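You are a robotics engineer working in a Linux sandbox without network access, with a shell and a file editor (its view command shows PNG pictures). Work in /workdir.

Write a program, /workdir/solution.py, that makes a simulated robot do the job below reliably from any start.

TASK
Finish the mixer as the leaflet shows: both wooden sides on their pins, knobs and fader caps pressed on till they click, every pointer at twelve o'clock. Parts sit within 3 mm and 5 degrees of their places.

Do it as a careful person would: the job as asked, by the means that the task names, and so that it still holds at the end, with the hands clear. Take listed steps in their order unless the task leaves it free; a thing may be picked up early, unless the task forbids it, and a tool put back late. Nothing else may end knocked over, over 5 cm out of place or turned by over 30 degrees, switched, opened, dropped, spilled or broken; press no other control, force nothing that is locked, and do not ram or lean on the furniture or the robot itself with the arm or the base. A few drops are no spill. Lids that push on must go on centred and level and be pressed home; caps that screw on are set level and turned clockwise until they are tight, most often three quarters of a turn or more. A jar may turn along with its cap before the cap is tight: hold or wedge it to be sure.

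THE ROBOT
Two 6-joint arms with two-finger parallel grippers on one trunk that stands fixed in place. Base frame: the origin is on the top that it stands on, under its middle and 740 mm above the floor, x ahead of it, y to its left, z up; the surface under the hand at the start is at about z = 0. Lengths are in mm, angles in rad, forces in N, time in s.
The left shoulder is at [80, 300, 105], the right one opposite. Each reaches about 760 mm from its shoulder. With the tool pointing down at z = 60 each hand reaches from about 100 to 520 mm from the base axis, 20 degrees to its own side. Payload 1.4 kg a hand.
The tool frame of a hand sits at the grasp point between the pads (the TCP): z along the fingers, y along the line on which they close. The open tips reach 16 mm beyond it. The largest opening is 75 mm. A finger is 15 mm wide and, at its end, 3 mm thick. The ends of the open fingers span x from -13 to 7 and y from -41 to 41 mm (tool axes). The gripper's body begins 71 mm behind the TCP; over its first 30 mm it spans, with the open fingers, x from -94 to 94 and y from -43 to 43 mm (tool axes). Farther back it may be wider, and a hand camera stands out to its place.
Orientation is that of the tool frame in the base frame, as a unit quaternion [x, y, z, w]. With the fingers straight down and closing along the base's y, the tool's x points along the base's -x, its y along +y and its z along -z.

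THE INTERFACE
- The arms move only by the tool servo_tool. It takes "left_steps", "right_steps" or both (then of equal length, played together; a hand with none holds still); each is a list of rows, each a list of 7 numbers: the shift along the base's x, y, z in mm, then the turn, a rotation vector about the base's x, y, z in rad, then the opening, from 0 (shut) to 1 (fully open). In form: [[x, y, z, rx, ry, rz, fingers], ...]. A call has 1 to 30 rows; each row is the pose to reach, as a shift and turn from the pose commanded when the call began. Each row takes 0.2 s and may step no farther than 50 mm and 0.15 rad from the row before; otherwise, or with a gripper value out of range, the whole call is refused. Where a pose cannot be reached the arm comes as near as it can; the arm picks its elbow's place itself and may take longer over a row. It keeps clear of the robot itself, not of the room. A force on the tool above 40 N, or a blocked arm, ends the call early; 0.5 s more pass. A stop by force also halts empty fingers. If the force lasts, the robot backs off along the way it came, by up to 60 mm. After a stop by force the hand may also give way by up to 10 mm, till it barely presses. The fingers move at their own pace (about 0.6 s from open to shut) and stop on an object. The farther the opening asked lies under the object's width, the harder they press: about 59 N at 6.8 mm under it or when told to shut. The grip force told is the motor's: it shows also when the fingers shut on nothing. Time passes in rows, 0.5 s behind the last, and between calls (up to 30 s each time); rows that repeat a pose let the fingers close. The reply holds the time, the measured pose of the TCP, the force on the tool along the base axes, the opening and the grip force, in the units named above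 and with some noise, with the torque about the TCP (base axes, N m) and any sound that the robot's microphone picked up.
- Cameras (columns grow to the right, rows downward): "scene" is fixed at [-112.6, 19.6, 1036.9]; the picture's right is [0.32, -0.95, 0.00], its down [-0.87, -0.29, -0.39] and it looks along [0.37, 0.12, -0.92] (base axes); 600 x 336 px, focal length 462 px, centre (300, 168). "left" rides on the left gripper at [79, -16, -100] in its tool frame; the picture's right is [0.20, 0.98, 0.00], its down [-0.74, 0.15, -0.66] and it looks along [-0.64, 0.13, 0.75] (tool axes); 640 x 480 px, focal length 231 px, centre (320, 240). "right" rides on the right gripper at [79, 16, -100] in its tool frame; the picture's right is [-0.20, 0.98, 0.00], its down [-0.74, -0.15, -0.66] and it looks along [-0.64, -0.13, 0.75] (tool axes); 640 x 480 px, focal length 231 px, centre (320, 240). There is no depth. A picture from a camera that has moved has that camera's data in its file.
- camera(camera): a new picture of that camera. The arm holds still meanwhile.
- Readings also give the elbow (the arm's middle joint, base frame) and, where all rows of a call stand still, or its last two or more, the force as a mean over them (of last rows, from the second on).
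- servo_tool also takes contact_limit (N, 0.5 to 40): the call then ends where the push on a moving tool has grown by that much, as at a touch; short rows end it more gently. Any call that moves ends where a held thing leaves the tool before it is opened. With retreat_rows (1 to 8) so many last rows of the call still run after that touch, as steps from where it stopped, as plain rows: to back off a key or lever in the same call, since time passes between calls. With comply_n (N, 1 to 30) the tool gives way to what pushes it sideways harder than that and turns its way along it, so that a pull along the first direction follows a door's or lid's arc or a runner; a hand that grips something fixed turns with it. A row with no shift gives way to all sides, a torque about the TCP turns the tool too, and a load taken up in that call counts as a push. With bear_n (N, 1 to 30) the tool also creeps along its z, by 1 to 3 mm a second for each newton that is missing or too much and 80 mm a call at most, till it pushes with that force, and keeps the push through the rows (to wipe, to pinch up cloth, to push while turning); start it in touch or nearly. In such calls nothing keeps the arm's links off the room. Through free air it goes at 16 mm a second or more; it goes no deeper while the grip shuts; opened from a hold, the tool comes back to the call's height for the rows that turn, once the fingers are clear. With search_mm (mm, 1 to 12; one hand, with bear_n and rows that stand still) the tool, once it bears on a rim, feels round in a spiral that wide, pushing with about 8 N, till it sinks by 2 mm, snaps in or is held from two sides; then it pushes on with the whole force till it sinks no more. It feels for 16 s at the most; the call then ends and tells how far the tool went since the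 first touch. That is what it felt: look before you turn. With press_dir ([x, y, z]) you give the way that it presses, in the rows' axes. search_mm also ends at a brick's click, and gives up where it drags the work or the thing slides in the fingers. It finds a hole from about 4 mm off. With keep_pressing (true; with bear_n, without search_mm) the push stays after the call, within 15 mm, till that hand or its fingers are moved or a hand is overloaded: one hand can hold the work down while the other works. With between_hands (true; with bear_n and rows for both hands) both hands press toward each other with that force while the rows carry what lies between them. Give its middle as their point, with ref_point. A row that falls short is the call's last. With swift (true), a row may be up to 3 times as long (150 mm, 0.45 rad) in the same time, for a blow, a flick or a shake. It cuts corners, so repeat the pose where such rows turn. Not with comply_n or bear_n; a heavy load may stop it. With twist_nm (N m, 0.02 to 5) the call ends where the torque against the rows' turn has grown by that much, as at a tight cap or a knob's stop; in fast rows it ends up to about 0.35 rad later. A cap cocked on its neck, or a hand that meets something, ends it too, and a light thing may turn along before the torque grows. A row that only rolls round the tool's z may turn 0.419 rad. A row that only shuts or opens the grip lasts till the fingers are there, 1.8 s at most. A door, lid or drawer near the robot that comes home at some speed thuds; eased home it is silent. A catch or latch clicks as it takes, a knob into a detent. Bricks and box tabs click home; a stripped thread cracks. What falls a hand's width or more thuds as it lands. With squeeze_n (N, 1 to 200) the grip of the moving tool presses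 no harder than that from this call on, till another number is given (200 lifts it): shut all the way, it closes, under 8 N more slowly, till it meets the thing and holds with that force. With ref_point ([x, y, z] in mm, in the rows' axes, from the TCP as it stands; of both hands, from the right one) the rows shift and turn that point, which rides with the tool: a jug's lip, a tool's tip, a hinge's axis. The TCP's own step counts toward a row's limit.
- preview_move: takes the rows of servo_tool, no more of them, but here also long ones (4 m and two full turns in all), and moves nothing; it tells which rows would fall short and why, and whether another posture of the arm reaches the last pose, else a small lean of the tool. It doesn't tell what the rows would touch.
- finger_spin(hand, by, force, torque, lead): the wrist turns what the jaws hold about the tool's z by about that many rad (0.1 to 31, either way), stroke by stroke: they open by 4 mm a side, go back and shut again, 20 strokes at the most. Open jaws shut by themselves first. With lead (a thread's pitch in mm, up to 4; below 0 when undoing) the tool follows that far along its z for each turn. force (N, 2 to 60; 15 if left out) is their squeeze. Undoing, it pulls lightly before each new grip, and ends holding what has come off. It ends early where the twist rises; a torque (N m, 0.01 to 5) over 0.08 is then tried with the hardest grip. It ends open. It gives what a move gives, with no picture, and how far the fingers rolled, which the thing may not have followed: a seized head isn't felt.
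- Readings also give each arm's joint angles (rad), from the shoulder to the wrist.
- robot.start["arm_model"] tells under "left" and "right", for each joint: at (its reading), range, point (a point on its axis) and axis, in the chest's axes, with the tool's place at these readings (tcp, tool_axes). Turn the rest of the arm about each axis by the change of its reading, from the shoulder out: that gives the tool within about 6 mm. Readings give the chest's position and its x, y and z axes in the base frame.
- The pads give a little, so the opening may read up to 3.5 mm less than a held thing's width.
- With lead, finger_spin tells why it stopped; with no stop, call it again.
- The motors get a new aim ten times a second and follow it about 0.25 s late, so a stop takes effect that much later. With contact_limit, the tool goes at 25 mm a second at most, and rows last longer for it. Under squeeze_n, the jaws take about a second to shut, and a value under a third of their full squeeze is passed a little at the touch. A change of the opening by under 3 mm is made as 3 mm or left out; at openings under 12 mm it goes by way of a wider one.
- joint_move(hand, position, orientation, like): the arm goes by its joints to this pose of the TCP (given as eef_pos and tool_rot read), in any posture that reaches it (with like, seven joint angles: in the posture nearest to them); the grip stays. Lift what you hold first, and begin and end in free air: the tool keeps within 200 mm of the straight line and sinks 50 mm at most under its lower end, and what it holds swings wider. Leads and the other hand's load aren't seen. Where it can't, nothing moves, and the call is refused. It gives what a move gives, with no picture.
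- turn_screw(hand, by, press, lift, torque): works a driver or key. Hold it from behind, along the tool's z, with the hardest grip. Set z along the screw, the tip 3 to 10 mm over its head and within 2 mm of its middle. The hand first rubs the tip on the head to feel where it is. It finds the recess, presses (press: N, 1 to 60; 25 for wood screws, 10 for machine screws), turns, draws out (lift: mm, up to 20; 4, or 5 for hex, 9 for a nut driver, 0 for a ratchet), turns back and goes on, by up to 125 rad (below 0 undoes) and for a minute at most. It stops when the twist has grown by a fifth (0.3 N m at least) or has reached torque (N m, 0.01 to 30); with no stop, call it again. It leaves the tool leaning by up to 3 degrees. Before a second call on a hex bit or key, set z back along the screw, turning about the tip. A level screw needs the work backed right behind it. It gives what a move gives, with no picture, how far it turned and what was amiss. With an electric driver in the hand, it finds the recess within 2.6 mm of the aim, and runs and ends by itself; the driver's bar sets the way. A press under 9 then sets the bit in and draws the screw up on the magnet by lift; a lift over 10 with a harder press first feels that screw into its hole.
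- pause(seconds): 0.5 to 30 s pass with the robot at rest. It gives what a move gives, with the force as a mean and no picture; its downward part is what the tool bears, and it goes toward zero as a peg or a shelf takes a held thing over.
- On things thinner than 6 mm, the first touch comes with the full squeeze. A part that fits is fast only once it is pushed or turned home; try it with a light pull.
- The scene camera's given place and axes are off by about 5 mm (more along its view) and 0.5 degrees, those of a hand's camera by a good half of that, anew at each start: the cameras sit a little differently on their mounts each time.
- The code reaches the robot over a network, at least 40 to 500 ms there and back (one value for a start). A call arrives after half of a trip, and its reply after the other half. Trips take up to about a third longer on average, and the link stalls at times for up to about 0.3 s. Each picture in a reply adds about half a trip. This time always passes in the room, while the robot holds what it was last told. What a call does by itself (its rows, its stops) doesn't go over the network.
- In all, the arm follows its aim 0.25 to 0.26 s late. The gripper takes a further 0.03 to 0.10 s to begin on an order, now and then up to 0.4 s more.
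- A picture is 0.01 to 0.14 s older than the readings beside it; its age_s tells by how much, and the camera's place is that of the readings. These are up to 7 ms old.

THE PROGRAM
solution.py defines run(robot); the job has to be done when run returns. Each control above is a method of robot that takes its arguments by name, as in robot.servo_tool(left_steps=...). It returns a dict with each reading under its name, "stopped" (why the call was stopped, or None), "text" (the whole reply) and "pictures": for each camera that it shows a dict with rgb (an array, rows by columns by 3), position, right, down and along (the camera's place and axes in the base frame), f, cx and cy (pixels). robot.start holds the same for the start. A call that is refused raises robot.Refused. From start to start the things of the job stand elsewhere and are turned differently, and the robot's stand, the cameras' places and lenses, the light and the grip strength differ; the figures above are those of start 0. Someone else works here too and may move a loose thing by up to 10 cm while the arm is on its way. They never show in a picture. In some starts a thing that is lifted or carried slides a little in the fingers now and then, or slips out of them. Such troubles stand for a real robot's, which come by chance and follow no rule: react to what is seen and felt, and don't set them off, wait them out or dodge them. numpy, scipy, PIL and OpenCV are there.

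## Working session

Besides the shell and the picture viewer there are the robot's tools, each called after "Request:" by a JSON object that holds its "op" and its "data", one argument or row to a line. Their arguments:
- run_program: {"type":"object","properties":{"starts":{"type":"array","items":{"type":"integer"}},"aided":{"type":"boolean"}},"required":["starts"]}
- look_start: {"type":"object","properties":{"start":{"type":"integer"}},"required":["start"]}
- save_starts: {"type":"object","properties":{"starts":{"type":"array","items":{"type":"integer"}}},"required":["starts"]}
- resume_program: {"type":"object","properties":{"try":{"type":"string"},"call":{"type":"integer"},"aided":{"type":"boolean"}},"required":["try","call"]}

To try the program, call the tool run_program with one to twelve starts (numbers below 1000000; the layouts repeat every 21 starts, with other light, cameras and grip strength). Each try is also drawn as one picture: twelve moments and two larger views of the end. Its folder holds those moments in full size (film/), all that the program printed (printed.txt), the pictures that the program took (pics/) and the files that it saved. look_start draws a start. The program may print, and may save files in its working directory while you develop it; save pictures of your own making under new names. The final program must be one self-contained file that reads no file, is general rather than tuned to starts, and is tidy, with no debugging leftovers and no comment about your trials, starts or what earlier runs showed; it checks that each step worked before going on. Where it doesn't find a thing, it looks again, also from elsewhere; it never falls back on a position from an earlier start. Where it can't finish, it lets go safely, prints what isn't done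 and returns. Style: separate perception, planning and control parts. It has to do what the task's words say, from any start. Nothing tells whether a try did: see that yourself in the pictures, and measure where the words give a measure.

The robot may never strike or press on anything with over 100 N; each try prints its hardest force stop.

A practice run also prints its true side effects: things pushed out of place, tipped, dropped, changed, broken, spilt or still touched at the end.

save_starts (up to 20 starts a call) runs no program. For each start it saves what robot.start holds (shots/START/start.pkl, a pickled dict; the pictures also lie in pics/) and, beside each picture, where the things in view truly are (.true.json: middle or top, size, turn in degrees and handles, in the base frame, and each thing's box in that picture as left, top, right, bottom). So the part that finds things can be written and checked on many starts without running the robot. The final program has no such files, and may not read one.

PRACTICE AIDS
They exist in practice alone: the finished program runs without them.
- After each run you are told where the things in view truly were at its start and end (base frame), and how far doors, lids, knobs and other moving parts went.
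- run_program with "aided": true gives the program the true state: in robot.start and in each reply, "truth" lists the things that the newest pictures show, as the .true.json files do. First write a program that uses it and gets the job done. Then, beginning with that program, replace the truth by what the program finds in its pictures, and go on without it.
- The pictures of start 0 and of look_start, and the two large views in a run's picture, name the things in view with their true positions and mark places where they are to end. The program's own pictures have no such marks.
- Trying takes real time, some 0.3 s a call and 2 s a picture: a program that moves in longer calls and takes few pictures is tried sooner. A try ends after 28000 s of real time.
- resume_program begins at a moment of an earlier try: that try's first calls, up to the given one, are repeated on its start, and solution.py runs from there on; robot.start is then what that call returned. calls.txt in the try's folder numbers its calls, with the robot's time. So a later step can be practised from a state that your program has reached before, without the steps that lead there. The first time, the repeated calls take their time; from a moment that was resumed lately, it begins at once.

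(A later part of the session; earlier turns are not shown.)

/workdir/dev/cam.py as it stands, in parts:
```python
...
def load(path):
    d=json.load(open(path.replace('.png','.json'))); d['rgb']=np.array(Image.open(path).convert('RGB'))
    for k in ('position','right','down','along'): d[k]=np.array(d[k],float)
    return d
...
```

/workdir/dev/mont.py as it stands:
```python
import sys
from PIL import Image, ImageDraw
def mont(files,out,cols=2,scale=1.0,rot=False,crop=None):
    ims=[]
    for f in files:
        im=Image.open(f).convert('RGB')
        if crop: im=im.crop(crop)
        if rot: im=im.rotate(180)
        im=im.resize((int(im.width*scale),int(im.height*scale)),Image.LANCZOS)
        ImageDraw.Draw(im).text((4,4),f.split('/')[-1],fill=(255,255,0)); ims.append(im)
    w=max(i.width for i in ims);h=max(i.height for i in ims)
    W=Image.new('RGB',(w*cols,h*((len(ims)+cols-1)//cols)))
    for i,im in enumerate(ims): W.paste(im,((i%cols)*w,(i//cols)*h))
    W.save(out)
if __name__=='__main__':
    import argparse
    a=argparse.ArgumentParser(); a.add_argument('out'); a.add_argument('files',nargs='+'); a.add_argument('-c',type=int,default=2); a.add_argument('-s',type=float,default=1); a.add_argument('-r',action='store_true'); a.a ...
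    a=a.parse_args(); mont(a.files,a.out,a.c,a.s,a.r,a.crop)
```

Request:
{"op": "run_program", "data": {
  "starts": [13],
  "aided": true
}}

```text
start 13: the program ran to its end; ended at 306 s after 191 calls; force stops 0; side effects: none; picture: runs/012_start13/film.png
truly, at the start (base frame, mm): mixer middle [281.0, -14.0, 31.0], turned -84.0 degrees; walnut side panel middle [326.0, 150.0, 27.0], turned -88.0 degrees; walnut side panel middle [296.0, -181.0, 27.0], turned -88.0 degrees; red mixer knob middle [198.0, 171.0, 9.0], turned -165.0 degrees; red mixer knob middle [296.0, -292.0, 9.0], turned -104.0 degrees; red mixer knob middle [402.0, 292.0, 9.0], turned -167.0 degrees; red mixer knob middle [88.0, -105.0, 9.0], turned 160.0 degrees; blue mixer knob middle [195.0, 225.0, 9.0], turned 72.0 degrees; blue mixer knob middle [377.0, -222.0, 9.0], turned -49.0 degrees; blue mixer knob middle [245.0, -312.0, 9.0], turned 23.0 degrees; blue mixer knob middle [461.0, 218.0, 9.0], turned -176.0 degrees; yellow mixer knob middle [298.0, -243.0, 9.0], turned -48.0 degrees; white fader cap middle [237.0, 240.0, 7.0], turned 162.0 degrees; white fader cap middle [386.0, -353.0, 7.0], turned 158.0 degrees; white fader cap middle [398.0, 211.0, 7.0], turned 37.0 degrees; white fader cap middle [341.0, -294.0, 7.0], turned -23.0 degrees
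truly, at the end (base frame, mm): mixer middle [281.0, -14.0, 31.0], turned -84.0 degrees; walnut side panel middle [270.0, 100.0, 33.0], turned -85.0 degrees; walnut side panel middle [296.0, -181.0, 27.0], turned -88.0 degrees; red mixer knob middle [198.0, 171.0, 9.0], turned -165.0 degrees; red mixer knob middle [296.0, -292.0, 9.0], turned -104.0 degrees; red mixer knob middle [340.0, 75.0, 59.0], turned -72.0 degrees; red mixer knob middle [88.0, -105.0, 9.0], turned 160.0 degrees; blue mixer knob middle [195.0, 225.0, 9.0], turned 72.0 degrees; blue mixer knob middle [377.0, -222.0, 9.0], turned -49.0 degrees; blue mixer knob middle [245.0, -312.0, 9.0], turned 23.0 degrees; yellow mixer knob middle [298.0, -243.0, 9.0], turned -48.0 degrees; white fader cap middle [237.0, 240.0, 7.0], turned 162.0 degrees; white fader cap middle [386.0, -353.0, 7.0], turned 158.0 degrees; white fader cap middle [222.0, 22.0, 57.0], turned 96.0 degrees; white fader cap middle [341.0, -294.0, 7.0], turned -23.0 degrees; green fader cap middle [327.0, 213.0, 7.0], turned -108.0 degrees
[0.1, 0.0, 0.0] 16.0 247.6 
off (2, 0)
 look 85 89 [-0.097  0.322 -0.096  0.19   1.624  0.841]
  part [-0.6  0.6 18.5] [-0.1  0.2  0. ] lagz -0.6 F [-2.0, 2.2, -1.2] 16.0 253.1 
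  seen [-0.2  0.7 18.6] [ 0.   0.2 -0. ]
  part [ 0.7 -0.4 10.2] [0.1 0.2 0.1] lagz 0.7 F [-0.9, 0.2, -0.3] 16.0 256.5 
off (-2, 0)
 look 84 89 [-0.195 -0.546 -0.114 -2.157 -0.779 -0.773]
  part [-1.7 -0.9 17.5] [-0.3  0.3 -0.1] lagz -1.5 F [-0.5, 1.0, -0.9] 16.0 261.8 
  seen [-2.1 -0.5 17.6] [-0.3  0.4 -0. ]
  part [-0.  -0.2 10.7] [-0.2 -0.1  0. ] lagz 0.3 F [1.6, -0.2, 0.0] 16.0 265.0 
off (0, 2)
 look 85 90 [-0.255 -0.43  -0.037  0.288  1.527 -0.467]
  part [-0.8 -0.7 17.4] [-0.4  0.3  0. ] lagz -1.7 F [-1.6, 1.5, -0.9] 16.0 270.3 
  seen [-1.1 -0.3 17.4] [-0.3  0.3  0. ]
  part [ 0.8  2.  12.6] [-0.1 -0.2 -0.2] lagz 1.9 F [-1.1, -0.8, 1.2] 16.0 273.5 
off (0, -2)
 look 85 89 [ 0.394  0.624 -0.184 -0.931  0.664  2.616]
  part [-1.   0.3 17.7] [-0.2  0.2  0.1] lagz -1.3 F [-2.9, 1.3, -1.1] 16.0 278.9 
  seen [-0.6 -0.2 17.9] [-0.1  0.2 -0.1]
  part [ 0.7 -0.6 10.6] [ 0.1 -0.2  0.1] lagz 0.5 F [2.0, -0.4, 0.2] 16.0 282.0 
off (0, 0)
 look 85 89 [-0.374 -0.811  0.011 -1.304 -2.47  -2.416]
  part [ 0.4 -0.4 18.4] [ 0.  -0.1 -0.2] lagz -0.5 F [2.6, -1.8, 0.1] 16.0 287.4 
  seen [-0.2  0.2 18.5] [-0.1  0.  -0.1]
  part [-0.5  0.6  9.1] [-0.3 -0.1  0.1] lagz -0.4 F [-2.8, 1.1, -1.3] 16.0 290.8 
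  part [ 0.6 -0.1  9.2] [-0.1 -0.1  0. ] lagz 2.7 F [3.2, -1.9, 1.1] 16.0 291.7 
  part [0.4 0.2 6.8] [-0.1 -0.1  0. ] lagz 3.3 F [0.7, 0.1, 1.4] 16.0 292.7 
  part [-0.   0.2  3.9] [-0.1 -0.1 -0. ] lagz 3.4 F [1.1, -1.7, 0.9] 16.0 293.7 
  part [0.2 0.6 2.6] [-0.1 -0.2  0.1] lagz 5.1 F [1.5, -1.4, 4.5] 16.0 294.7 
  part [0.3 0.5 2.5] [-0.1 -0.2  0. ] lagz 8.0 F [2.7, -2.1, 4.6] 16.0 295.6 
  part [0.4 0.4 2.3] [-0.1 -0.4  0. ] lagz 10.8 F [2.9, -1.8, 7.0] 16.0 296.6 
  part [0.7 0.3 2.1] [ 0.1 -0.7  0. ] lagz 13.6 F [2.8, 0.2, 7.9] 16.0 297.6 
  part [0.3 0.2 1. ] [ 0.  -0.5  0. ] lagz 15.5 F [2.3, -0.7, 8.8] 16.0 298.6 {'heard': 'snap'}
l at [337.6  72.3  72. ] lag [0.1 0.5 0.6] dq [ 0. -3.  1. -0. -1. -1.] F [-0.2, 0.4, 0.0] op 16.0  299.7 
  part [-0.1  0.4  1.6] [ 0.  -0.6 -0.1] lagz 0.6 F [-0.2, 0.4, 0.0] 16.0 299.7 
l at [337.6  72.2  72. ] lag [0.1 0.4 0.6] dq [ 0. -3.  1. -0. -1.  1.] F [0.0, -0.5, 0.1] op 29.9  301.1 
l at [336.6  73.4 106.2] lag [-0.9  1.6 -5.2] dq [ 4.  7. 14. -7. -1. -1.] F [-2.2, 0.9, -2.0] op 29.9  302.4 
 look 92 96 [-0.088  0.221 -0.01  -0.045 -0.163  0.529]
```

```bash
cd /workdir; grep -v '^ look' runs/012_start13/printed.txt | cut -c1-150
```

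```text
l at [340.5 117.8 123.2] lag [ 1.726 -0.178 -3.223] dq [ -0.  18. -10.   5.   7.   2.] F [2.4, -0.8, -0.2] op 75.0  1.8 
 table [-0.     0.     0.005  0.438 -0.979 -0.   ] 0.30284737050533295
 before [-15.503  -0.439  60.367]
l at [308.5 146.3  63. ] lag [-0.365  0.227 -1.451] dq [ 0.  5.  1. -1. -2. -3.] F [0.4, -0.1, 0.1] op 15.3  16.9 
 held [-0.001 -0.004  0.001 -0.147  0.53   0.   ] 0.1777195930480957 in tool [-16.231  -0.1    60.459]
  part [-1.6  0.2  4.7] [-0.2  0.4  0.2] lagz -2.3 F [0.4, -0.9, -0.3] 15.3 23.8 
  seen [-1.5  0.2  4.7] [-0.1  0.5  0.2]
off (0, 0)
  part [-1.3 -0.1  3.2] [-0.2  0.3 -0. ] lagz -2.8 F [-0.9, 0.2, -0.9] 15.3 27.9 
  seen [-1.5  0.2  3.3] [-0.2  0.3  0. ]
  part [ 2.5 -0.1 -1.4] [ 0.9 -1.4 -0.6] lagz 18.7 F [0.2, 0.1, 12.1] 15.1 34.7 
off (-1, 1.5)
  part [-0.6  0.6  3.1] [-0.3  0.4  0. ] lagz -2.8 F [1.8, -3.3, -0.3] 15.1 40.7 
  seen [-0.2  0.3  2.9] [-0.3  0.3 -0. ]
  part [ -0.8   3.1 -19.7] [0.2 0.  0.1] lagz 0.2 F [-1.7, -0.1, -0.1] 15.1 47.3 
off (-0.5, 0)
  part [-0.6 -0.6  3.5] [-0.3  0.2 -0.2] lagz -2.4 F [0.2, -0.6, -0.5] 15.1 53.2 
  seen [-0.9 -0.4  3.3] [-0.2  0.2 -0.1]
  part [  0.2   1.1 -19.3] [ 0.  -0.1 -0.2] lagz 1.0 F [0.5, -0.8, -0.3] 15.1 60.0 
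  part [  0.3   1.  -21.2] [ 0.  -0.1 -0.2] lagz 2.1 F [0.1, -0.3, 0.3] 15.1 61.0 
  part [  0.6   0.9 -23.8] [ 0.1 -0.1 -0.2] lagz 2.5 F [0.2, -0.1, -0.3] 15.1 62.0 
  part [  0.1   0.9 -26.4] [ 0.1  0.  -0.1] lagz 2.9 F [-0.2, 0.2, -0.6] 15.1 63.0 
  part [  0.2   0.6 -29.5] [ 0.1 -0.1 -0.1] lagz 2.8 F [-0.1, 0.1, 0.8] 15.1 64.0 
  part [ -0.    1.4 -31.9] [ 0.2 -0.2 -0.1] lagz 3.4 F [0.4, 0.1, 0.6] 15.1 64.9 
  part [ -0.   1. -36.] [ 0.1 -0.1 -0.1] lagz 2.3 F [0.0, 0.4, 0.9] 15.1 65.9 
  part [  0.3   1.1 -38.2] [ 0.3 -0.2 -0.1] lagz 3.1 F [-0.9, 1.6, -0.2] 15.1 66.9 
  part [  0.4   1.2 -41.2] [ 0.2 -0.1 -0.1] lagz 3.1 F [0.1, -0.4, 1.0] 15.1 67.9 
  part [  0.6   1.4 -41.4] [ 0.3 -0.2 -0.1] lagz 5.9 F [0.7, 0.9, 3.6] 15.1 68.8 
  part [  0.3   1.1 -42.9] [ 0.3 -0.2 -0.1] lagz 7.4 F [1.5, -1.2, 5.6] 15.1 69.8 
  part [  0.4   1.1 -43. ] [ 0.3 -0.2 -0.1] lagz 10.3 F [1.6, -1.0, 8.2] 15.1 70.8 
  part [  0.4   0.8 -43.2] [ 0.1 -0.2 -0.1] lagz 13.1 F [2.1, -0.3, 10.4] 15.1 71.8 
  part [  0.4   1.2 -43.3] [ 0.3 -0.4 -0.1] lagz 15.9 F [0.2, 0.3, 10.7] 15.1 72.7 
  part [  0.4   1.  -43.2] [ 0.4 -0.5 -0.1] lagz 19.0 F [1.4, -1.2, 13.4] 15.1 73.7 
  part [  0.4   1.1 -43.5] [ 0.4 -0.6 -0.1] lagz 21.8 F [2.3, -1.6, 16.4] 15.1 74.7 
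  part [  0.6   0.9 -43.5] [ 0.4 -0.7 -0.2] lagz 24.7 F [2.6, -1.6, 17.5] 15.1 75.7 
l at [250.2  94.6  70.4] lag [0.1 0.5 1.3] dq [ 1. -3. -2.  5. -1.  1.] F [-1.6, 0.6, -0.3] op 15.1  76.8 
  part [  0.1   0.9 -42.3] [ 0.3 -0.7 -0.1] lagz 1.3 F [-1.6, 0.6, -0.3] 15.1 76.8 
l at [250.2  94.6  70.4] lag [0.1 0.5 1.3] dq [ 1. -3. -2.  3.  0.  1.] F [-1.1, 0.2, -0.7] op 30.3  78.2 
l at [250.5  94.3 104.3] lag [ 0.4  0.2 -4.8] dq [ 1. 14.  5. -6. -1. -1.] F [-1.4, -0.2, -2.0] op 30.3  79.5 
 table [-0.     0.     0.004 -0.016  0.298 -0.   ] 0.3418121337890625
 before [-1.508  0.282 18.567]
l at [396.7 209.5  18. ] lag [-1.296  0.524 -0.234] dq [ 1. -3.  5.  1.  0. -2.] F [-0.3, 0.5, 0.3] op 13.3  95.6 
 held [ 0.     0.    -0.002 -0.369 -0.87  -0.   ] 0.32938969135284424 in tool [-2.131  0.362 18.774]
  part [ 1.4  0.5 17.1] [ 0.1 -0.2 -0.3] lagz -1.0 F [-0.2, 1.3, -1.4] 13.3 103.8 
  seen [ 1.7  0.2 17.4] [ 0.2 -0.1 -0.2]
off (0, 0)
  part [-0.1  0.  15.8] [ 0.1  0.1 -0.1] lagz -1.2 F [-0.1, -0.3, -0.1] 13.3 108.0 
  seen [-0.  -0.1 15.9] [ 0.2  0.1 -0.1]
  part [-0.  -0.5  8.4] [-0.1  0.1 -0.1] lagz 0.3 F [1.2, -1.5, 1.1] 13.3 111.1 
off (1, 0)
  part [ 0.  -0.6 16. ] [ 0.1 -0.1  0.1] lagz -1.1 F [0.8, -0.7, 0.0] 13.3 115.1 
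  seen [ 0.2 -0.7 16. ] [ 0. -0. -0.]
  part [ 0.5 -0.3  8. ] [-0.1  0.2  0.1] lagz -0.0 F [1.1, -1.2, 0.1] 13.3 118.2 
off (-1, 0)
  part [ 0.9 -0.8 15.6] [ 0.2 -0.2 -0.2] lagz -1.5 F [-0.4, 0.2, 0.6] 13.3 123.6 
  seen [ 0.8 -0.4 15.8] [ 0.3 -0.2 -0.2]
  part [-2.6 -0.3  9.9] [-0.1  0.2 -0.1] lagz 1.7 F [2.5, -2.4, 2.3] 13.3 126.8 
off (0, 1.5)
  part [ 1.7  0.4 15.5] [ 0.1 -0.5 -0.3] lagz -1.5 F [0.0, 0.9, -0.2] 13.3 132.2 
  seen [ 1.8  0.1 15.5] [ 0.1 -0.3 -0.2]
  part [-2.1  0.9 10.1] [ 0.   0.3 -0. ] lagz 1.7 F [0.8, -1.3, 1.3] 13.3 135.4 
off (0, -1.5)
  part [ 0.5 -1.2 16.7] [0.  0.1 0. ] lagz -0.3 F [-0.4, 0.7, 0.6] 13.3 140.7 
  seen [ 0.8 -1.6 16.9] [0.  0.  0.1]
  part [-0.3 -0.6  6.7] [-0.1 -0.  -0.2] lagz -0.5 F [2.3, -2.4, -0.3] 13.3 144.1 
off (2, 0)
  part [ 2.2  0.  16.6] [ 0.2 -0.2 -0.2] lagz -0.5 F [-2.0, 2.6, -1.3] 13.3 149.5 
  seen [ 2.1  0.3 16.6] [ 0.2 -0.1 -0.3]
  part [ 0.7 -0.6  7.2] [ 0.1 -0.2 -0. ] lagz -0.3 F [-0.7, 1.1, -0.8] 13.3 152.8 
off (0, 3)
  part [-0.6  0.1 16.7] [ 0.2 -0.1 -0.1] lagz -0.3 F [-0.1, 1.1, -0.1] 13.3 158.2 
  seen [-0.6  0.6 16.8] [ 0.1 -0.1 -0.2]
  part [1.  1.8 9.9] [-0.2  0.3 -0.1] lagz 2.7 F [1.1, -1.4, 2.4] 13.3 161.6 
off (0, 0)
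  part [-0.  -0.8 16. ] [ 0.2 -0.  -0.2] lagz -1.0 F [-0.7, 0.5, 0.2] 13.3 166.9 
  seen [-0.2 -0.3 16. ] [ 0.2  0.1 -0.2]
  part [ 0.5 -0.7  7.8] [-0.1  0.2 -0. ] lagz -0.2 F [-0.9, 1.9, -1.8] 13.3 170.3 
  part [-0.1 -0.2  7.5] [-0.1  0.4 -0.1] lagz 2.6 F [0.7, -0.7, 0.1] 13.3 171.3 
  part [-0.5 -0.6  5.7] [-0.2  0.5 -0.1] lagz 3.8 F [1.1, 0.3, 0.4] 13.3 172.3 
  part [-0.3 -0.9  2.7] [-0.2  0.5 -0.1] lagz 3.8 F [-1.3, 0.1, 1.2] 13.3 173.2 
  part [-0.4 -0.7  2.1] [-0.2  0.4 -0.1] lagz 6.2 F [1.0, -1.1, 3.1] 13.3 174.2 
  part [-0.4 -0.6  2. ] [-0.2  0.4 -0.1] lagz 9.1 F [2.1, -1.4, 6.1] 13.3 175.2 
  part [-0.7 -0.5  1.8] [-0.3  0.7 -0.2] lagz 11.9 F [1.6, -0.6, 7.2] 13.3 176.2 
  part [-0.2 -0.6  0.6] [-0.2  0.5 -0.1] lagz 13.7 F [1.7, -1.9, 8.2] 13.3 177.2 {'heard': 'snap'}
l at [215.   18.4  74.1] lag [0.  0.1 0.7] dq [-0. -3.  0.  1.  0.  0.] F [1.8, -0.1, 0.4] op 13.3  178.3 
  part [-0.2 -0.6  1.3] [-0.3  0.6 -0.2] lagz 0.7 F [1.8, -0.1, 0.4] 13.3 178.3 
l at [215.1  18.4  74. ] lag [0.1 0.1 0.6] dq [-0. -3.  0.  1.  0.  0.] F [0.2, 0.2, 0.3] op 30.3  179.7 
l at [214.3  20.  107.1] lag [-0.7  1.7 -6.3] dq [ 2.  9. 15. -9.  0. -2.] F [0.0, 0.0, -1.9] op 30.3  181.0 
 table [-0.    -0.     0.001  1.078  0.027  0.   ] 0.19796361029148102
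 before [-0.609  0.826 18.255]
l at [401.2 290.3  17. ] lag [-1.2    0.306 -0.447] dq [ 1.  2.  2.  3. -0. -5.] F [-1.8, 0.0, 0.0] op 16.0  197.8 
 held [-0.    -0.     0.     0.718 -0.468  0.   ] 0.4089571237564087 in tool [-0.136  0.466 18.569]
  part [-1.6 -0.7 17.3] [-0.3  0.2  0. ] lagz -0.6 F [-1.9, 1.4, -1.6] 16.0 206.9 
  seen [-1.5 -0.5 17.3] [-0.2  0.3 -0. ]
off (0, 0)
  part [-0.3 -0.  18.5] [-0.3  0.2  0. ] lagz -0.5 F [0.7, -0.5, 0.4] 16.0 211.0 
  seen [-0.5  0.3 18.5] [-0.3  0.2  0. ]
  part [-0.5  1.3 10.9] [-0.1 -0.2  0.2] lagz 1.4 F [1.4, -1.6, 1.2] 16.0 214.4 
off (1, 0)
  part [-0.7 -0.3 19.5] [-0.1  0.1  0.1] lagz 0.5 F [0.7, -0.5, -0.5] 16.0 218.4 
  seen [-0.1 -0.9 19.4] [-0.2  0.1  0.1]
  part [ 1.7  1.  12.2] [ 0.3 -0.5  0.1] lagz 3.7 F [-2.0, 1.3, 1.0] 16.0 222.0 
off (-1, 0)
  part [-0.3 -0.2 16.7] [-0.1  0.2 -0.2] lagz -2.3 F [2.3, -1.4, -0.5] 16.0 227.3 
  seen [-0.5 -0.1 16.5] [-0.2  0.3 -0.2]
  part [ 0.1  0.4 12.6] [ 0.1 -0.1 -0.2] lagz 1.2 F [1.1, -0.2, 0.2] 16.0 230.3 
off (0, 1)
  part [-1.3 -0.3 17.7] [-0.2  0.1  0. ] lagz -1.4 F [-3.7, 1.8, -1.8] 16.0 235.6 
  seen [-1.3  0.2 17.9] [-0.2  0.2  0.1]
  part [ 2.   0.7 12.4] [ 0.  -0.2  0.1] lagz 2.3 F [2.6, -1.0, 2.9] 16.0 238.8 
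off (0, -1)
  part [-1.2 -0.7 18. ] [-0.1  0.   0. ] lagz -1.0 F [2.0, -1.5, 0.5] 16.0 244.2 
  seen [-1.8 -0.5 18.2] [-0.2  0.2 -0. ]
  part [ 0.4 -0.3 10.6] [-0.1 -0.  -0.2] lagz 0.9 F [0.1, 0.0, 0.0] 16.0 247.6 
off (2, 0)
  part [-0.6  0.6 18.5] [-0.1  0.2  0. ] lagz -0.6 F [-2.0, 2.2, -1.2] 16.0 253.1 
  seen [-0.2  0.7 18.6] [ 0.   0.2 -0. ]
  part [ 0.7 -0.4 10.2] [0.1 0.2 0.1] lagz 0.7 F [-0.9, 0.2, -0.3] 16.0 256.5 
off (-2, 0)
  part [-1.7 -0.9 17.5] [-0.3  0.3 -0.1] lagz -1.5 F [-0.5, 1.0, -0.9] 16.0 261.8 
  seen [-2.1 -0.5 17.6] [-0.3  0.4 -0. ]
  part [-0.  -0.2 10.7] [-0.2 -0.1  0. ] lagz 0.3 F [1.6, -0.2, 0.0] 16.0 265.0 
off (0, 2)
  part [-0.8 -0.7 17.4] [-0.4  0.3  0. ] lagz -1.7 F [-1.6, 1.5, -0.9] 16.0 270.3 
  seen [-1.1 -0.3 17.4] [-0.3  0.3  0. ]
  part [ 0.8  2.  12.6] [-0.1 -0.2 -0.2] lagz 1.9 F [-1.1, -0.8, 1.2] 16.0 273.5 
off (0, -2)
  part [-1.   0.3 17.7] [-0.2  0.2  0.1] lagz -1.3 F [-2.9, 1.3, -1.1] 16.0 278.9 
  seen [-0.6 -0.2 17.9] [-0.1  0.2 -0.1]
  part [ 0.7 -0.6 10.6] [ 0.1 -0.2  0.1] lagz 0.5 F [2.0, -0.4, 0.2] 16.0 282.0 
off (0, 0)
  part [ 0.4 -0.4 18.4] [ 0.  -0.1 -0.2] lagz -0.5 F [2.6, -1.8, 0.1] 16.0 287.4 
  seen [-0.2  0.2 18.5] [-0.1  0.  -0.1]
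  part [-0.5  0.6  9.1] [-0.3 -0.1  0.1] lagz -0.4 F [-2.8, 1.1, -1.3] 16.0 290.8 
  part [ 0.6 -0.1  9.2] [-0.1 -0.1  0. ] lagz 2.7 F [3.2, -1.9, 1.1] 16.0 291.7 
  part [0.4 0.2 6.8] [-0.1 -0.1  0. ] lagz 3.3 F [0.7, 0.1, 1.4] 16.0 292.7 
  part [-0.   0.2  3.9] [-0.1 -0.1 -0. ] lagz 3.4 F [1.1, -1.7, 0.9] 16.0 293.7 
  part [0.2 0.6 2.6] [-0.1 -0.2  0.1] lagz 5.1 F [1.5, -1.4, 4.5] 16.0 294.7 
  part [0.3 0.5 2.5] [-0.1 -0.2  0. ] lagz 8.0 F [2.7, -2.1, 4.6] 16.0 295.6 
  part [0.4 0.4 2.3] [-0.1 -0.4  0. ] lagz 10.8 F [2.9, -1.8, 7.0] 16.0 296.6 
  part [0.7 0.3 2.1] [ 0.1 -0.7  0. ] lagz 13.6 F [2.8, 0.2, 7.9] 16.0 297.6 
  part [0.3 0.2 1. ] [ 0.  -0.5  0. ] lagz 15.5 F [2.3, -0.7, 8.8] 16.0 298.6 {'heard': 'snap'}
l at [337.6  72.3  72. ] lag [0.1 0.5 0.6] dq [ 0. -3.  1. -0. -1. -1.] F [-0.2, 0.4, 0.0] op 16.0  299.7 
  part [-0.1  0.4  1.6] [ 0.  -0.6 -0.1] lagz 0.6 F [-0.2, 0.4, 0.0] 16.0 299.7 
l at [337.6  72.2  72. ] lag [0.1 0.4 0.6] dq [ 0. -3.  1. -0. -1.  1.] F [0.0, -0.5, 0.1] op 29.9  301.1 
l at [336.6  73.4 106.2] lag [-0.9  1.6 -5.2] dq [ 4.  7. 14. -7. -1. -1.] F [-2.2, 0.9, -2.0] op 29.9  302.4 
```

```bash
cd /workdir; cat tmp/lay.py | head -60; cat > tmp/tab2.py <<'E'
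import json,glob,numpy as np,pickle
L={}
for n in range(21):
    th={}
    for s in (n,n+21):
        for f in glob.glob(f'/workdir/shots/{s}/pics/*.true.json'):
            for t in json.load(open(f))['things']: th[(t['name'],tuple(t['centre']))]=t
    L[n]=list(th.values())
    m=[t for t in L[n] if t['name']=='mixer'][0]; a=np.radians(m['yaw']); R=np.array([[np.cos(a),-np.sin(a)],[np.sin(a),np.cos(a)]])
    B=np.array([[60,300],[60,-300]]); r=lambda p:np.linalg.norm(B-np.array(p[:2]),axis=1).round().astype(int)
    parts=[t for t in L[n] if any(k in t['name'] for k in('knob','cap','panel'))]
    slots=[r(m['centre'][:2]+R@p) for p in ([-114,0],[114,0],[-82,68],[38,68],[80,47],[-82,-40],[80,-40])]
    print(n,m['centre'][:2],m['yaw'],len(parts),'slots',' '.join('%d/%d'%tuple(s) for s in slots))
    print('    ',' '.join('%s%d/%d'%(t['name'].split()[0][:2],*r(t['centre'])) for t in parts))
    print('    ',[(t['name'][:14],t['centre'],t['size'],t['yaw']) for t in L[n] if t not in parts and t is not m and 'plug' not in t['name'] and 'cable' not in t['name']])
pickle.dump(L,open('/workdir/tmp/layouts.pkl','wb'))
E
python3 tmp/tab2.py | sed 's/\.0//g'
```

```text
import json,numpy as np,cv2
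from PIL import Image
W=np.full((5*290,5*400,3),255,np.uint8)
for s in range(21):
    th={}
    for ss in (s,s+21):
      if ss<40:
        for c in ['scene','left','right']:
            for t in json.load(open(f'shots/{ss}/pics/000_{c}.true.json'))['things']: th[(t['name'],tuple(t['centre']))]=t
    im=np.full((290,400,3),235,np.uint8); k=.26
    P=lambda x,y:(int(200-y*k),int(240-x*k))
    for y in (300,-300):
        cv2.circle(im,P(60,y),int(480*k),(170,170,170)); cv2.circle(im,P(60,y),int(100*k),(170,170,170));cv2.circle(im,P(60,y),3,(0,0,0),-1)
    for t in th.values():
        n=t['name'];x,y,_=t['centre']
        col={'re':(255,0,0),'bl':(0,0,255),'ye':(200,160,0),'wh':(90,90,90),'gr':(0,170,0),'wa':(140,70,20)}.get(n[:2],(0,0,0))
        if 'size' not in t: cv2.circle(im,P(x,y),25,(0,150,150)); continue
        a=np.radians(t['yaw']);c,sn=np.cos(a),np.sin(a);sx,sy,_=t['size']
        pts=[P(x+c*u*sx/2-sn*v*sy/2,y+sn*u*sx/2+c*v*sy/2) for u,v in((1,1),(1,-1),(-1,-1),(-1,1))]
        if n in('mixer','mixer leaflet','modular synthesiser'): cv2.polylines(im,[np.array(pts)],True,col); cv2.line(im,pts[1],pts[2],col,3)
        else: cv2.fillPoly(im,[np.array(pts)],col)
        if n in ('mixer leaflet','modular synthesiser'): print(s,t)
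    cv2.putText(im,str(s),(5,20),0,.7,(0,0,0))
    W[(s//5)*290:(s//5)*290+288,(s%5)*400:(s%5)*400+398]=im[:288,:398]
Image.fromarray(W).save('tmp/a.png')
0 [351, 87] -89 16 slots 306/578 439/400 380/591 438/502 448/458 282/531 387/397
     wa241/591 wa356/304 re217/657 re577/214 re367/765 re485/135 bl286/717 bl563/452 bl603/279 bl311/688 ye456/293 wh183/744 wh619/341 wh123/550 wh528/397 gr409/703
     []
1 [327, 20] -90 16 slots 314/510 476/337 389/523 462/438 478/395 301/462 426/330
     wa231/509 wa718/460 re221/408 re613/283 re279/339 bl312/676 bl510/314 bl551/145 bl321/599 ye497/262 wh243/704 wh594/382 wh237/562 wh590/433 gr223/604 re191/674
     []
2 [321, -134] -89 15 slots 412/381 608/268 480/412 575/354 599/321 415/331 561/238
     wa369/428 wa640/266 re302/304 re783/372 re267/592 re503/163 bl301/555 bl684/283 bl412/568 ye672/209 wh287/503 wh774/283 wh299/337 wh733/366 gr489/500
     []
3 [256, 265] -93 15 slots 217/708 241/490 272/697 273/585 266/538 168/668 189/510
     wa475/987 wa310/338 re306/808 re431/463 re322/844 re300/401 bl431/924 bl386/501 bl441/252 bl475/926 ye337/432 wh253/851 wh436/394 wh295/848 wh390/685
     []
4 [279, 365] -1 16 slots 125/675 339/742 193/747 290/777 320/771 139/641 299/691
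     wa272/870 wa443/523 re354/933 re243/445 re486/1039 re181/436 bl271/828 bl435/620 bl355/357 bl436/973 wh252/839 wh362/537 wh302/842 wh387/625 gr424/926 ye298/467
     [('modular synthe', [419, -370, 72], [390, 121, 144], -90)]
5 [317, -17] 175 16 slots 494/460 339/326 514/392 437/305 397/299 445/466 325/376
     wa82/597 wa501/249 re227/376 re666/293 re190/522 re593/255 bl287/674 bl659/414 bl430/179 bl312/490 ye579/352 wh163/452 wh729/318 wh331/602 wh648/361 gr358/569
     []
6 [288, -211] 176 16 slots 621/351 516/150 659/305 605/187 571/153 570/336 489/202
     wa384/275 wa685/231 re306/370 re932/412 re398/518 re718/208 bl329/420 bl782/272 bl793/201 bl462/374 ye846/348 wh279/417 wh865/391 wh474/424 gr425/435 wh904/478
     []
7 [276, -11] -93 16 slots 297/460 474/273 370/467 451/375 471/331 290/414 425/272
     wa417/598 wa580/343 re241/374 re620/224 re359/686 re503/176 bl225/659 bl635/282 bl697/245 bl353/593 ye566/196 wh136/546 wh697/308 wh288/511 wh663/388 gr222/572
     []
8 [341, -28] -94 15 slots 360/482 519/316 434/498 507/415 522/374 347/434 469/306
     wa268/477 wa551/290 re266/353 re730/354 re328/604 re355/245 bl321/655 bl650/375 bl740/295 bl272/605 wh153/455 wh740/400 wh239/527 wh699/308 gr414/583
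     []
9 [322, -409] -89 14 slots 649/260 864/346 707/330 816/361 847/363 665/222 821/293
     wa580/200 wa897/333 re1024/454 re578/377 re893/294 bl490/262 bl996/470 bl981/385 bl510/290 ye999/420 wh1104/575 wh541/262 wh983/491 gr680/399Traceback (most recent call last):
  File "/workdir/tmp/tab2.py", line 15, in <module>
    print('    ',[(t['name'][:14],t['centre'],t['size'],t['yaw']) for t in L[n] if t not in parts and t is not m and 'plug' not in t['name'] and 'cable' not in t['name']])
                                              ~^^^^^^^^
KeyError: 'size'
```

```bash
cd /workdir; sed -i "s/t\['size'\],t\['yaw'\]) for/t.get('size'),t.get('yaw')) for/" tmp/tab2.py; python3 tmp/tab2.py | sed 's/\.0//g' | tail -36 | grep -v '\[\]'; python3 tmp/lay.py >/dev/null
```

```text
9 [322, -409] -89 14 slots 649/260 864/346 707/330 816/361 847/363 665/222 821/293
     wa580/200 wa897/333 re1024/454 re578/377 re893/294 bl490/262 bl996/470 bl981/385 bl510/290 ye999/420 wh1104/575 wh541/262 wh983/491 gr680/399
     [('band t-shirt', [317, 63, 30], None, None), ('mixer leaflet', [610, -498, 133], [420, 193, 265], -95)]
10 [320, -6] -92 16 slots 326/486 492/313 401/499 476/414 493/371 315/438 442/306
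     wa360/269 wa547/303 re192/485 re641/292 re401/645 re505/146 bl308/541 bl652/354 bl607/188 bl273/562 ye597/254 wh102/542 wh756/353 wh254/501 wh669/392 gr451/531
11 [353, -126] -89 15 slots 427/409 615/301 497/442 587/387 610/354 427/358 567/271
     wa332/292 wa789/345 re382/439 re488/540 re561/93 bl338/551 bl734/342 bl679/168 bl402/543 ye707/236 wh235/479 wh879/453 wh324/452 wh796/429 gr402/486
12 [326, -124] -86 15 slots 404/388 603/281 471/420 568/366 593/334 409/337 557/250
     wa351/412 wa640/266 re296/437 re797/307 re347/488 re729/206 bl363/575 bl680/265 bl315/528 wh259/359 wh817/358 wh236/428 wh829/409 gr450/499 ye660/207
     [('band t-shirt', [317, 363, 30], None, None)]
13 [281, -14] -84 15 slots 290/451 487/290 359/468 452/388 477/348 293/402 441/277
     wa305/523 wa536/264 re189/491 re637/236 re342/684 re406/197 bl154/542 bl611/326 bl639/185 bl409/655 ye593/245 wh187/568 wh730/330 wh350/613 wh657/281
14 [304, 61] 2 15 slots 276/380 428/511 236/455 327/513 374/522 326/358 427/459
     wa306/629 wa466/343 re283/568 re542/283 re304/776 re472/178 bl115/563 bl539/334 bl591/180 bl276/657 wh254/761 wh627/379 wh277/694 wh620/433 gr216/665
15 [317, -157] -86 16 slots 424/358 629/267 489/393 589/345 617/317 433/307 584/231
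     wa384/396 wa636/398 re310/319 re681/176 re364/475 re520/104 bl426/489 bl689/290 bl731/173 bl296/523 ye682/249 wh220/391 wh741/311 wh290/379 wh730/341 gr300/425
16 [261, 96] 96 16 slots 382/354 210/543 325/339 216/446 195/493 376/405 262/533
     wa510/804 wa450/338 re190/640 re561/194 re336/738 re364/251 bl371/794 bl523/316 bl276/668 ye470/229 wh184/721 wh524/261 wh145/609 wh505/466 gr374/627 bl451/154
17 [351, 17] -91 15 slots 338/521 491/353 413/537 482/453 496/411 322/473 440/345
     wa330/285 wa485/213 re183/585 re620/243 re242/558 re569/197 bl335/592 bl533/335 bl612/178 bl304/641 ye562/247 wh168/635 wh715/310 wh249/440 wh603/354
18 [323, -22] -89 16 slots 334/471 510/312 407/489 489/410 508/369 327/422 461/299
     wa308/516 wa398/233 re153/500 re613/189 re324/661 re431/173 bl329/571 bl540/180 bl263/610 ye610/349 wh193/654 wh742/330 wh198/552 wh654/389 gr365/598 bl671/162
19 [348, -128] -85 14 slots 420/399 618/304 487/435 583/385 609/355 425/347 571/270
     wa405/485 wa635/253 re265/443 re767/338 re347/531 re544/131 bl709/392 bl408/572 ye654/195 wh204/447 wh805/388 wh242/394 wh808/436 gr295/524
     [('band t-shirt', [317, 363, 30], None, None)]
20 [206, -20] 2 15 slots 326/278 409/385 262/351 310/394 351/399 369/246 423/333
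     wa206/535 wa482/423 re196/404 re634/280 re122/620 re473/131 bl268/521 bl543/213 bl552/128 bl370/499 ye477/180 wh117/555 wh634/333 wh283/472 wh552/317
```

View /workdir/tmp/a.png

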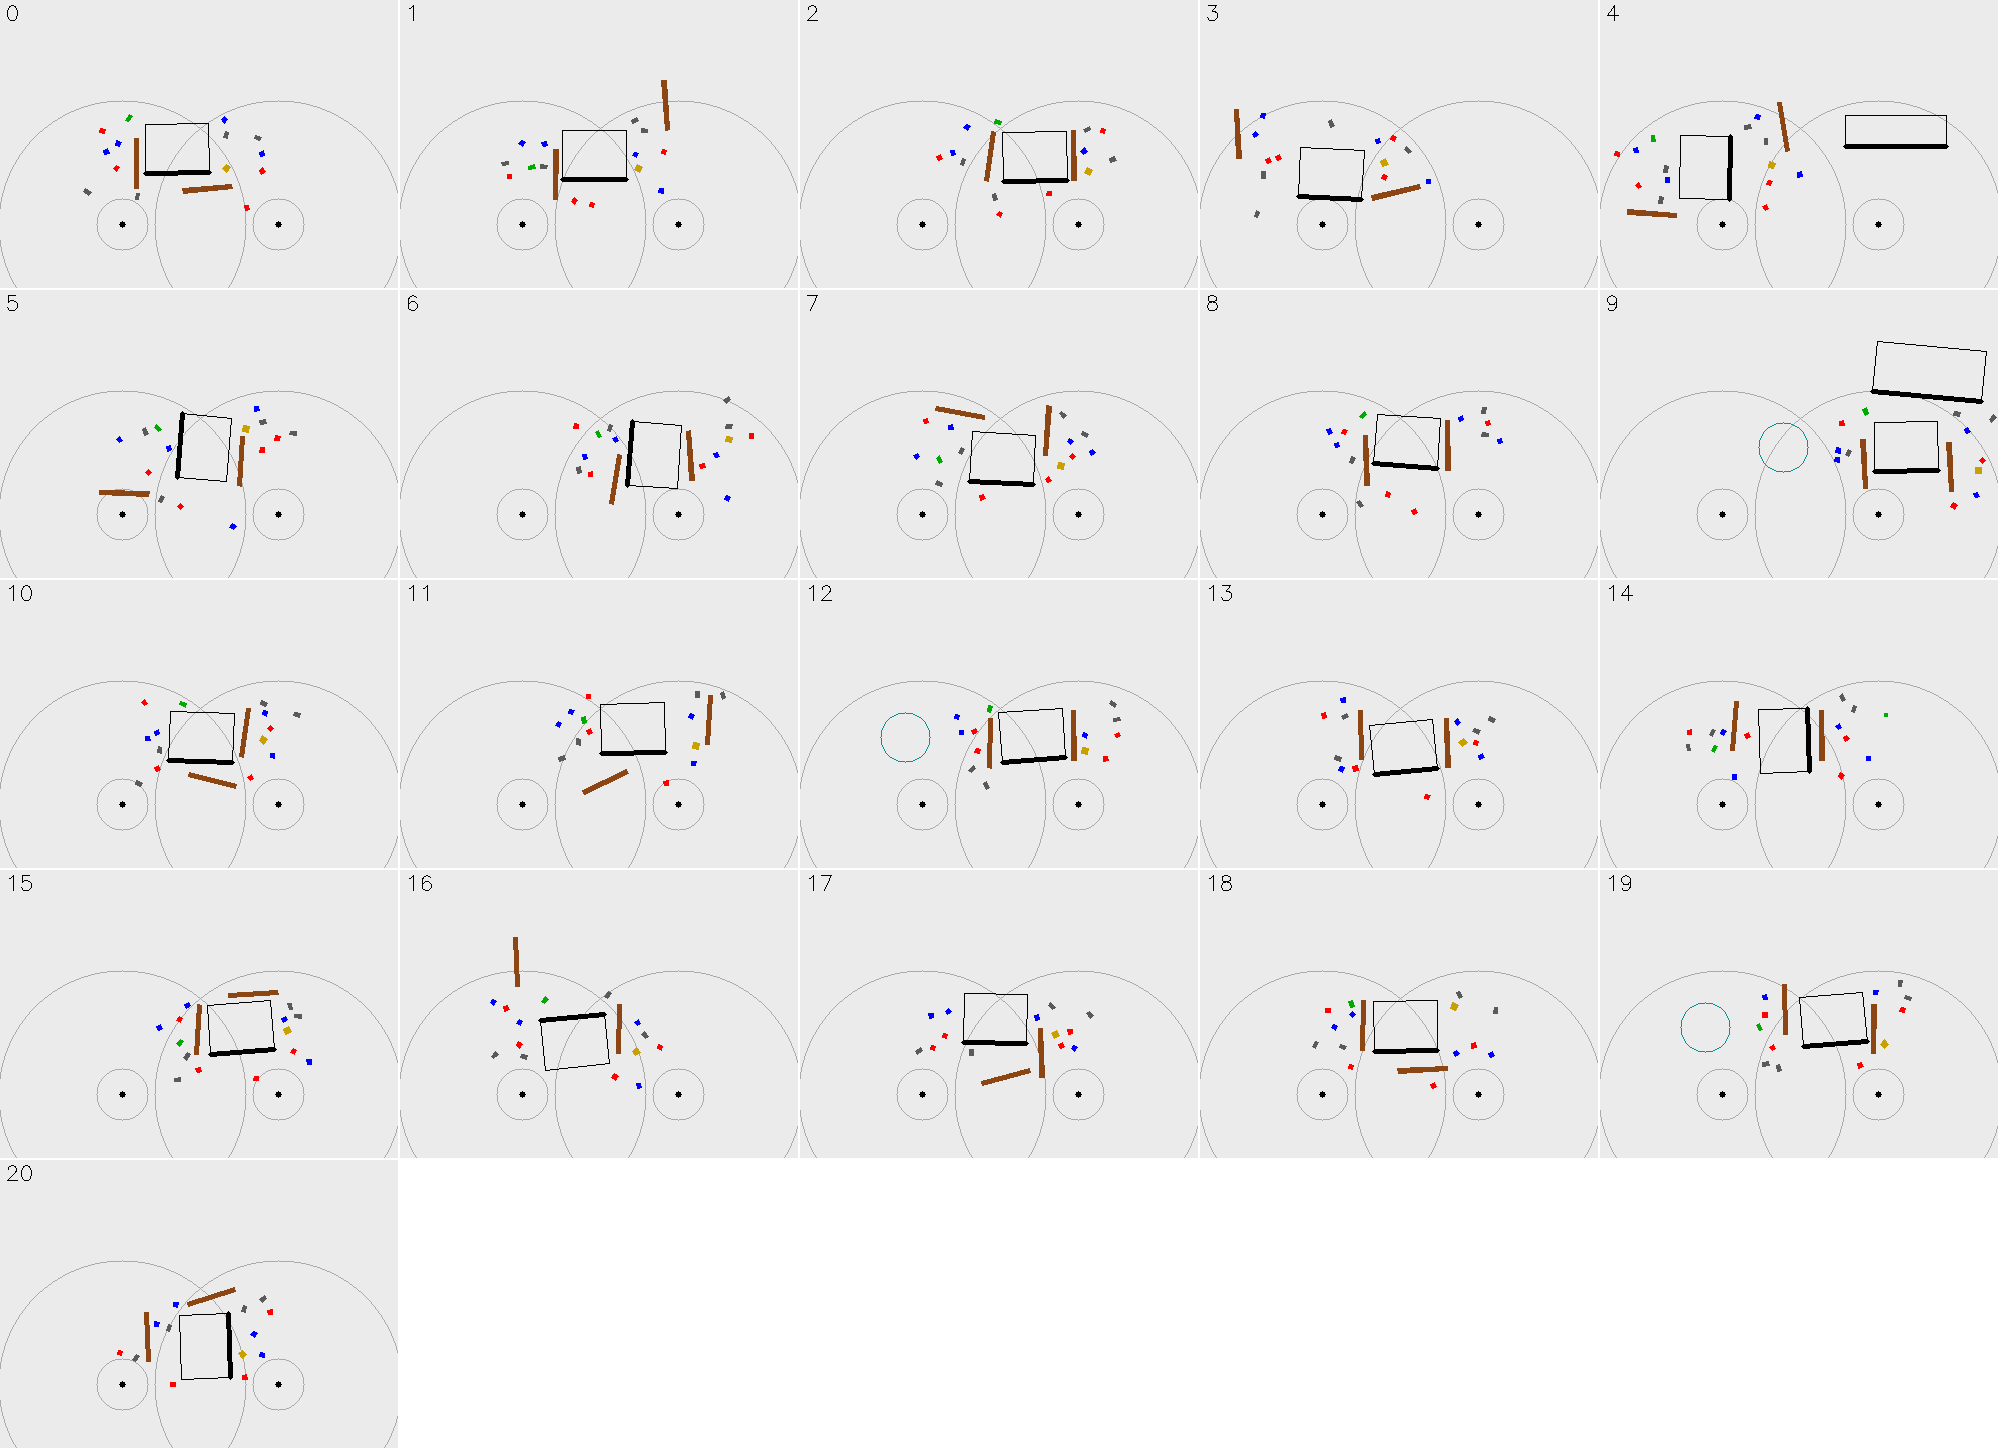

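```bash
cd /workdir; python3 dev/mont.py tmp/a.png $(for i in 1 2 3 4 5 6 7 9 10 11 14 15 16 17 20 24; do echo shots/$i/pics/000_scene.png; done) -c 4 -s .83
```

```text
(no output)
```

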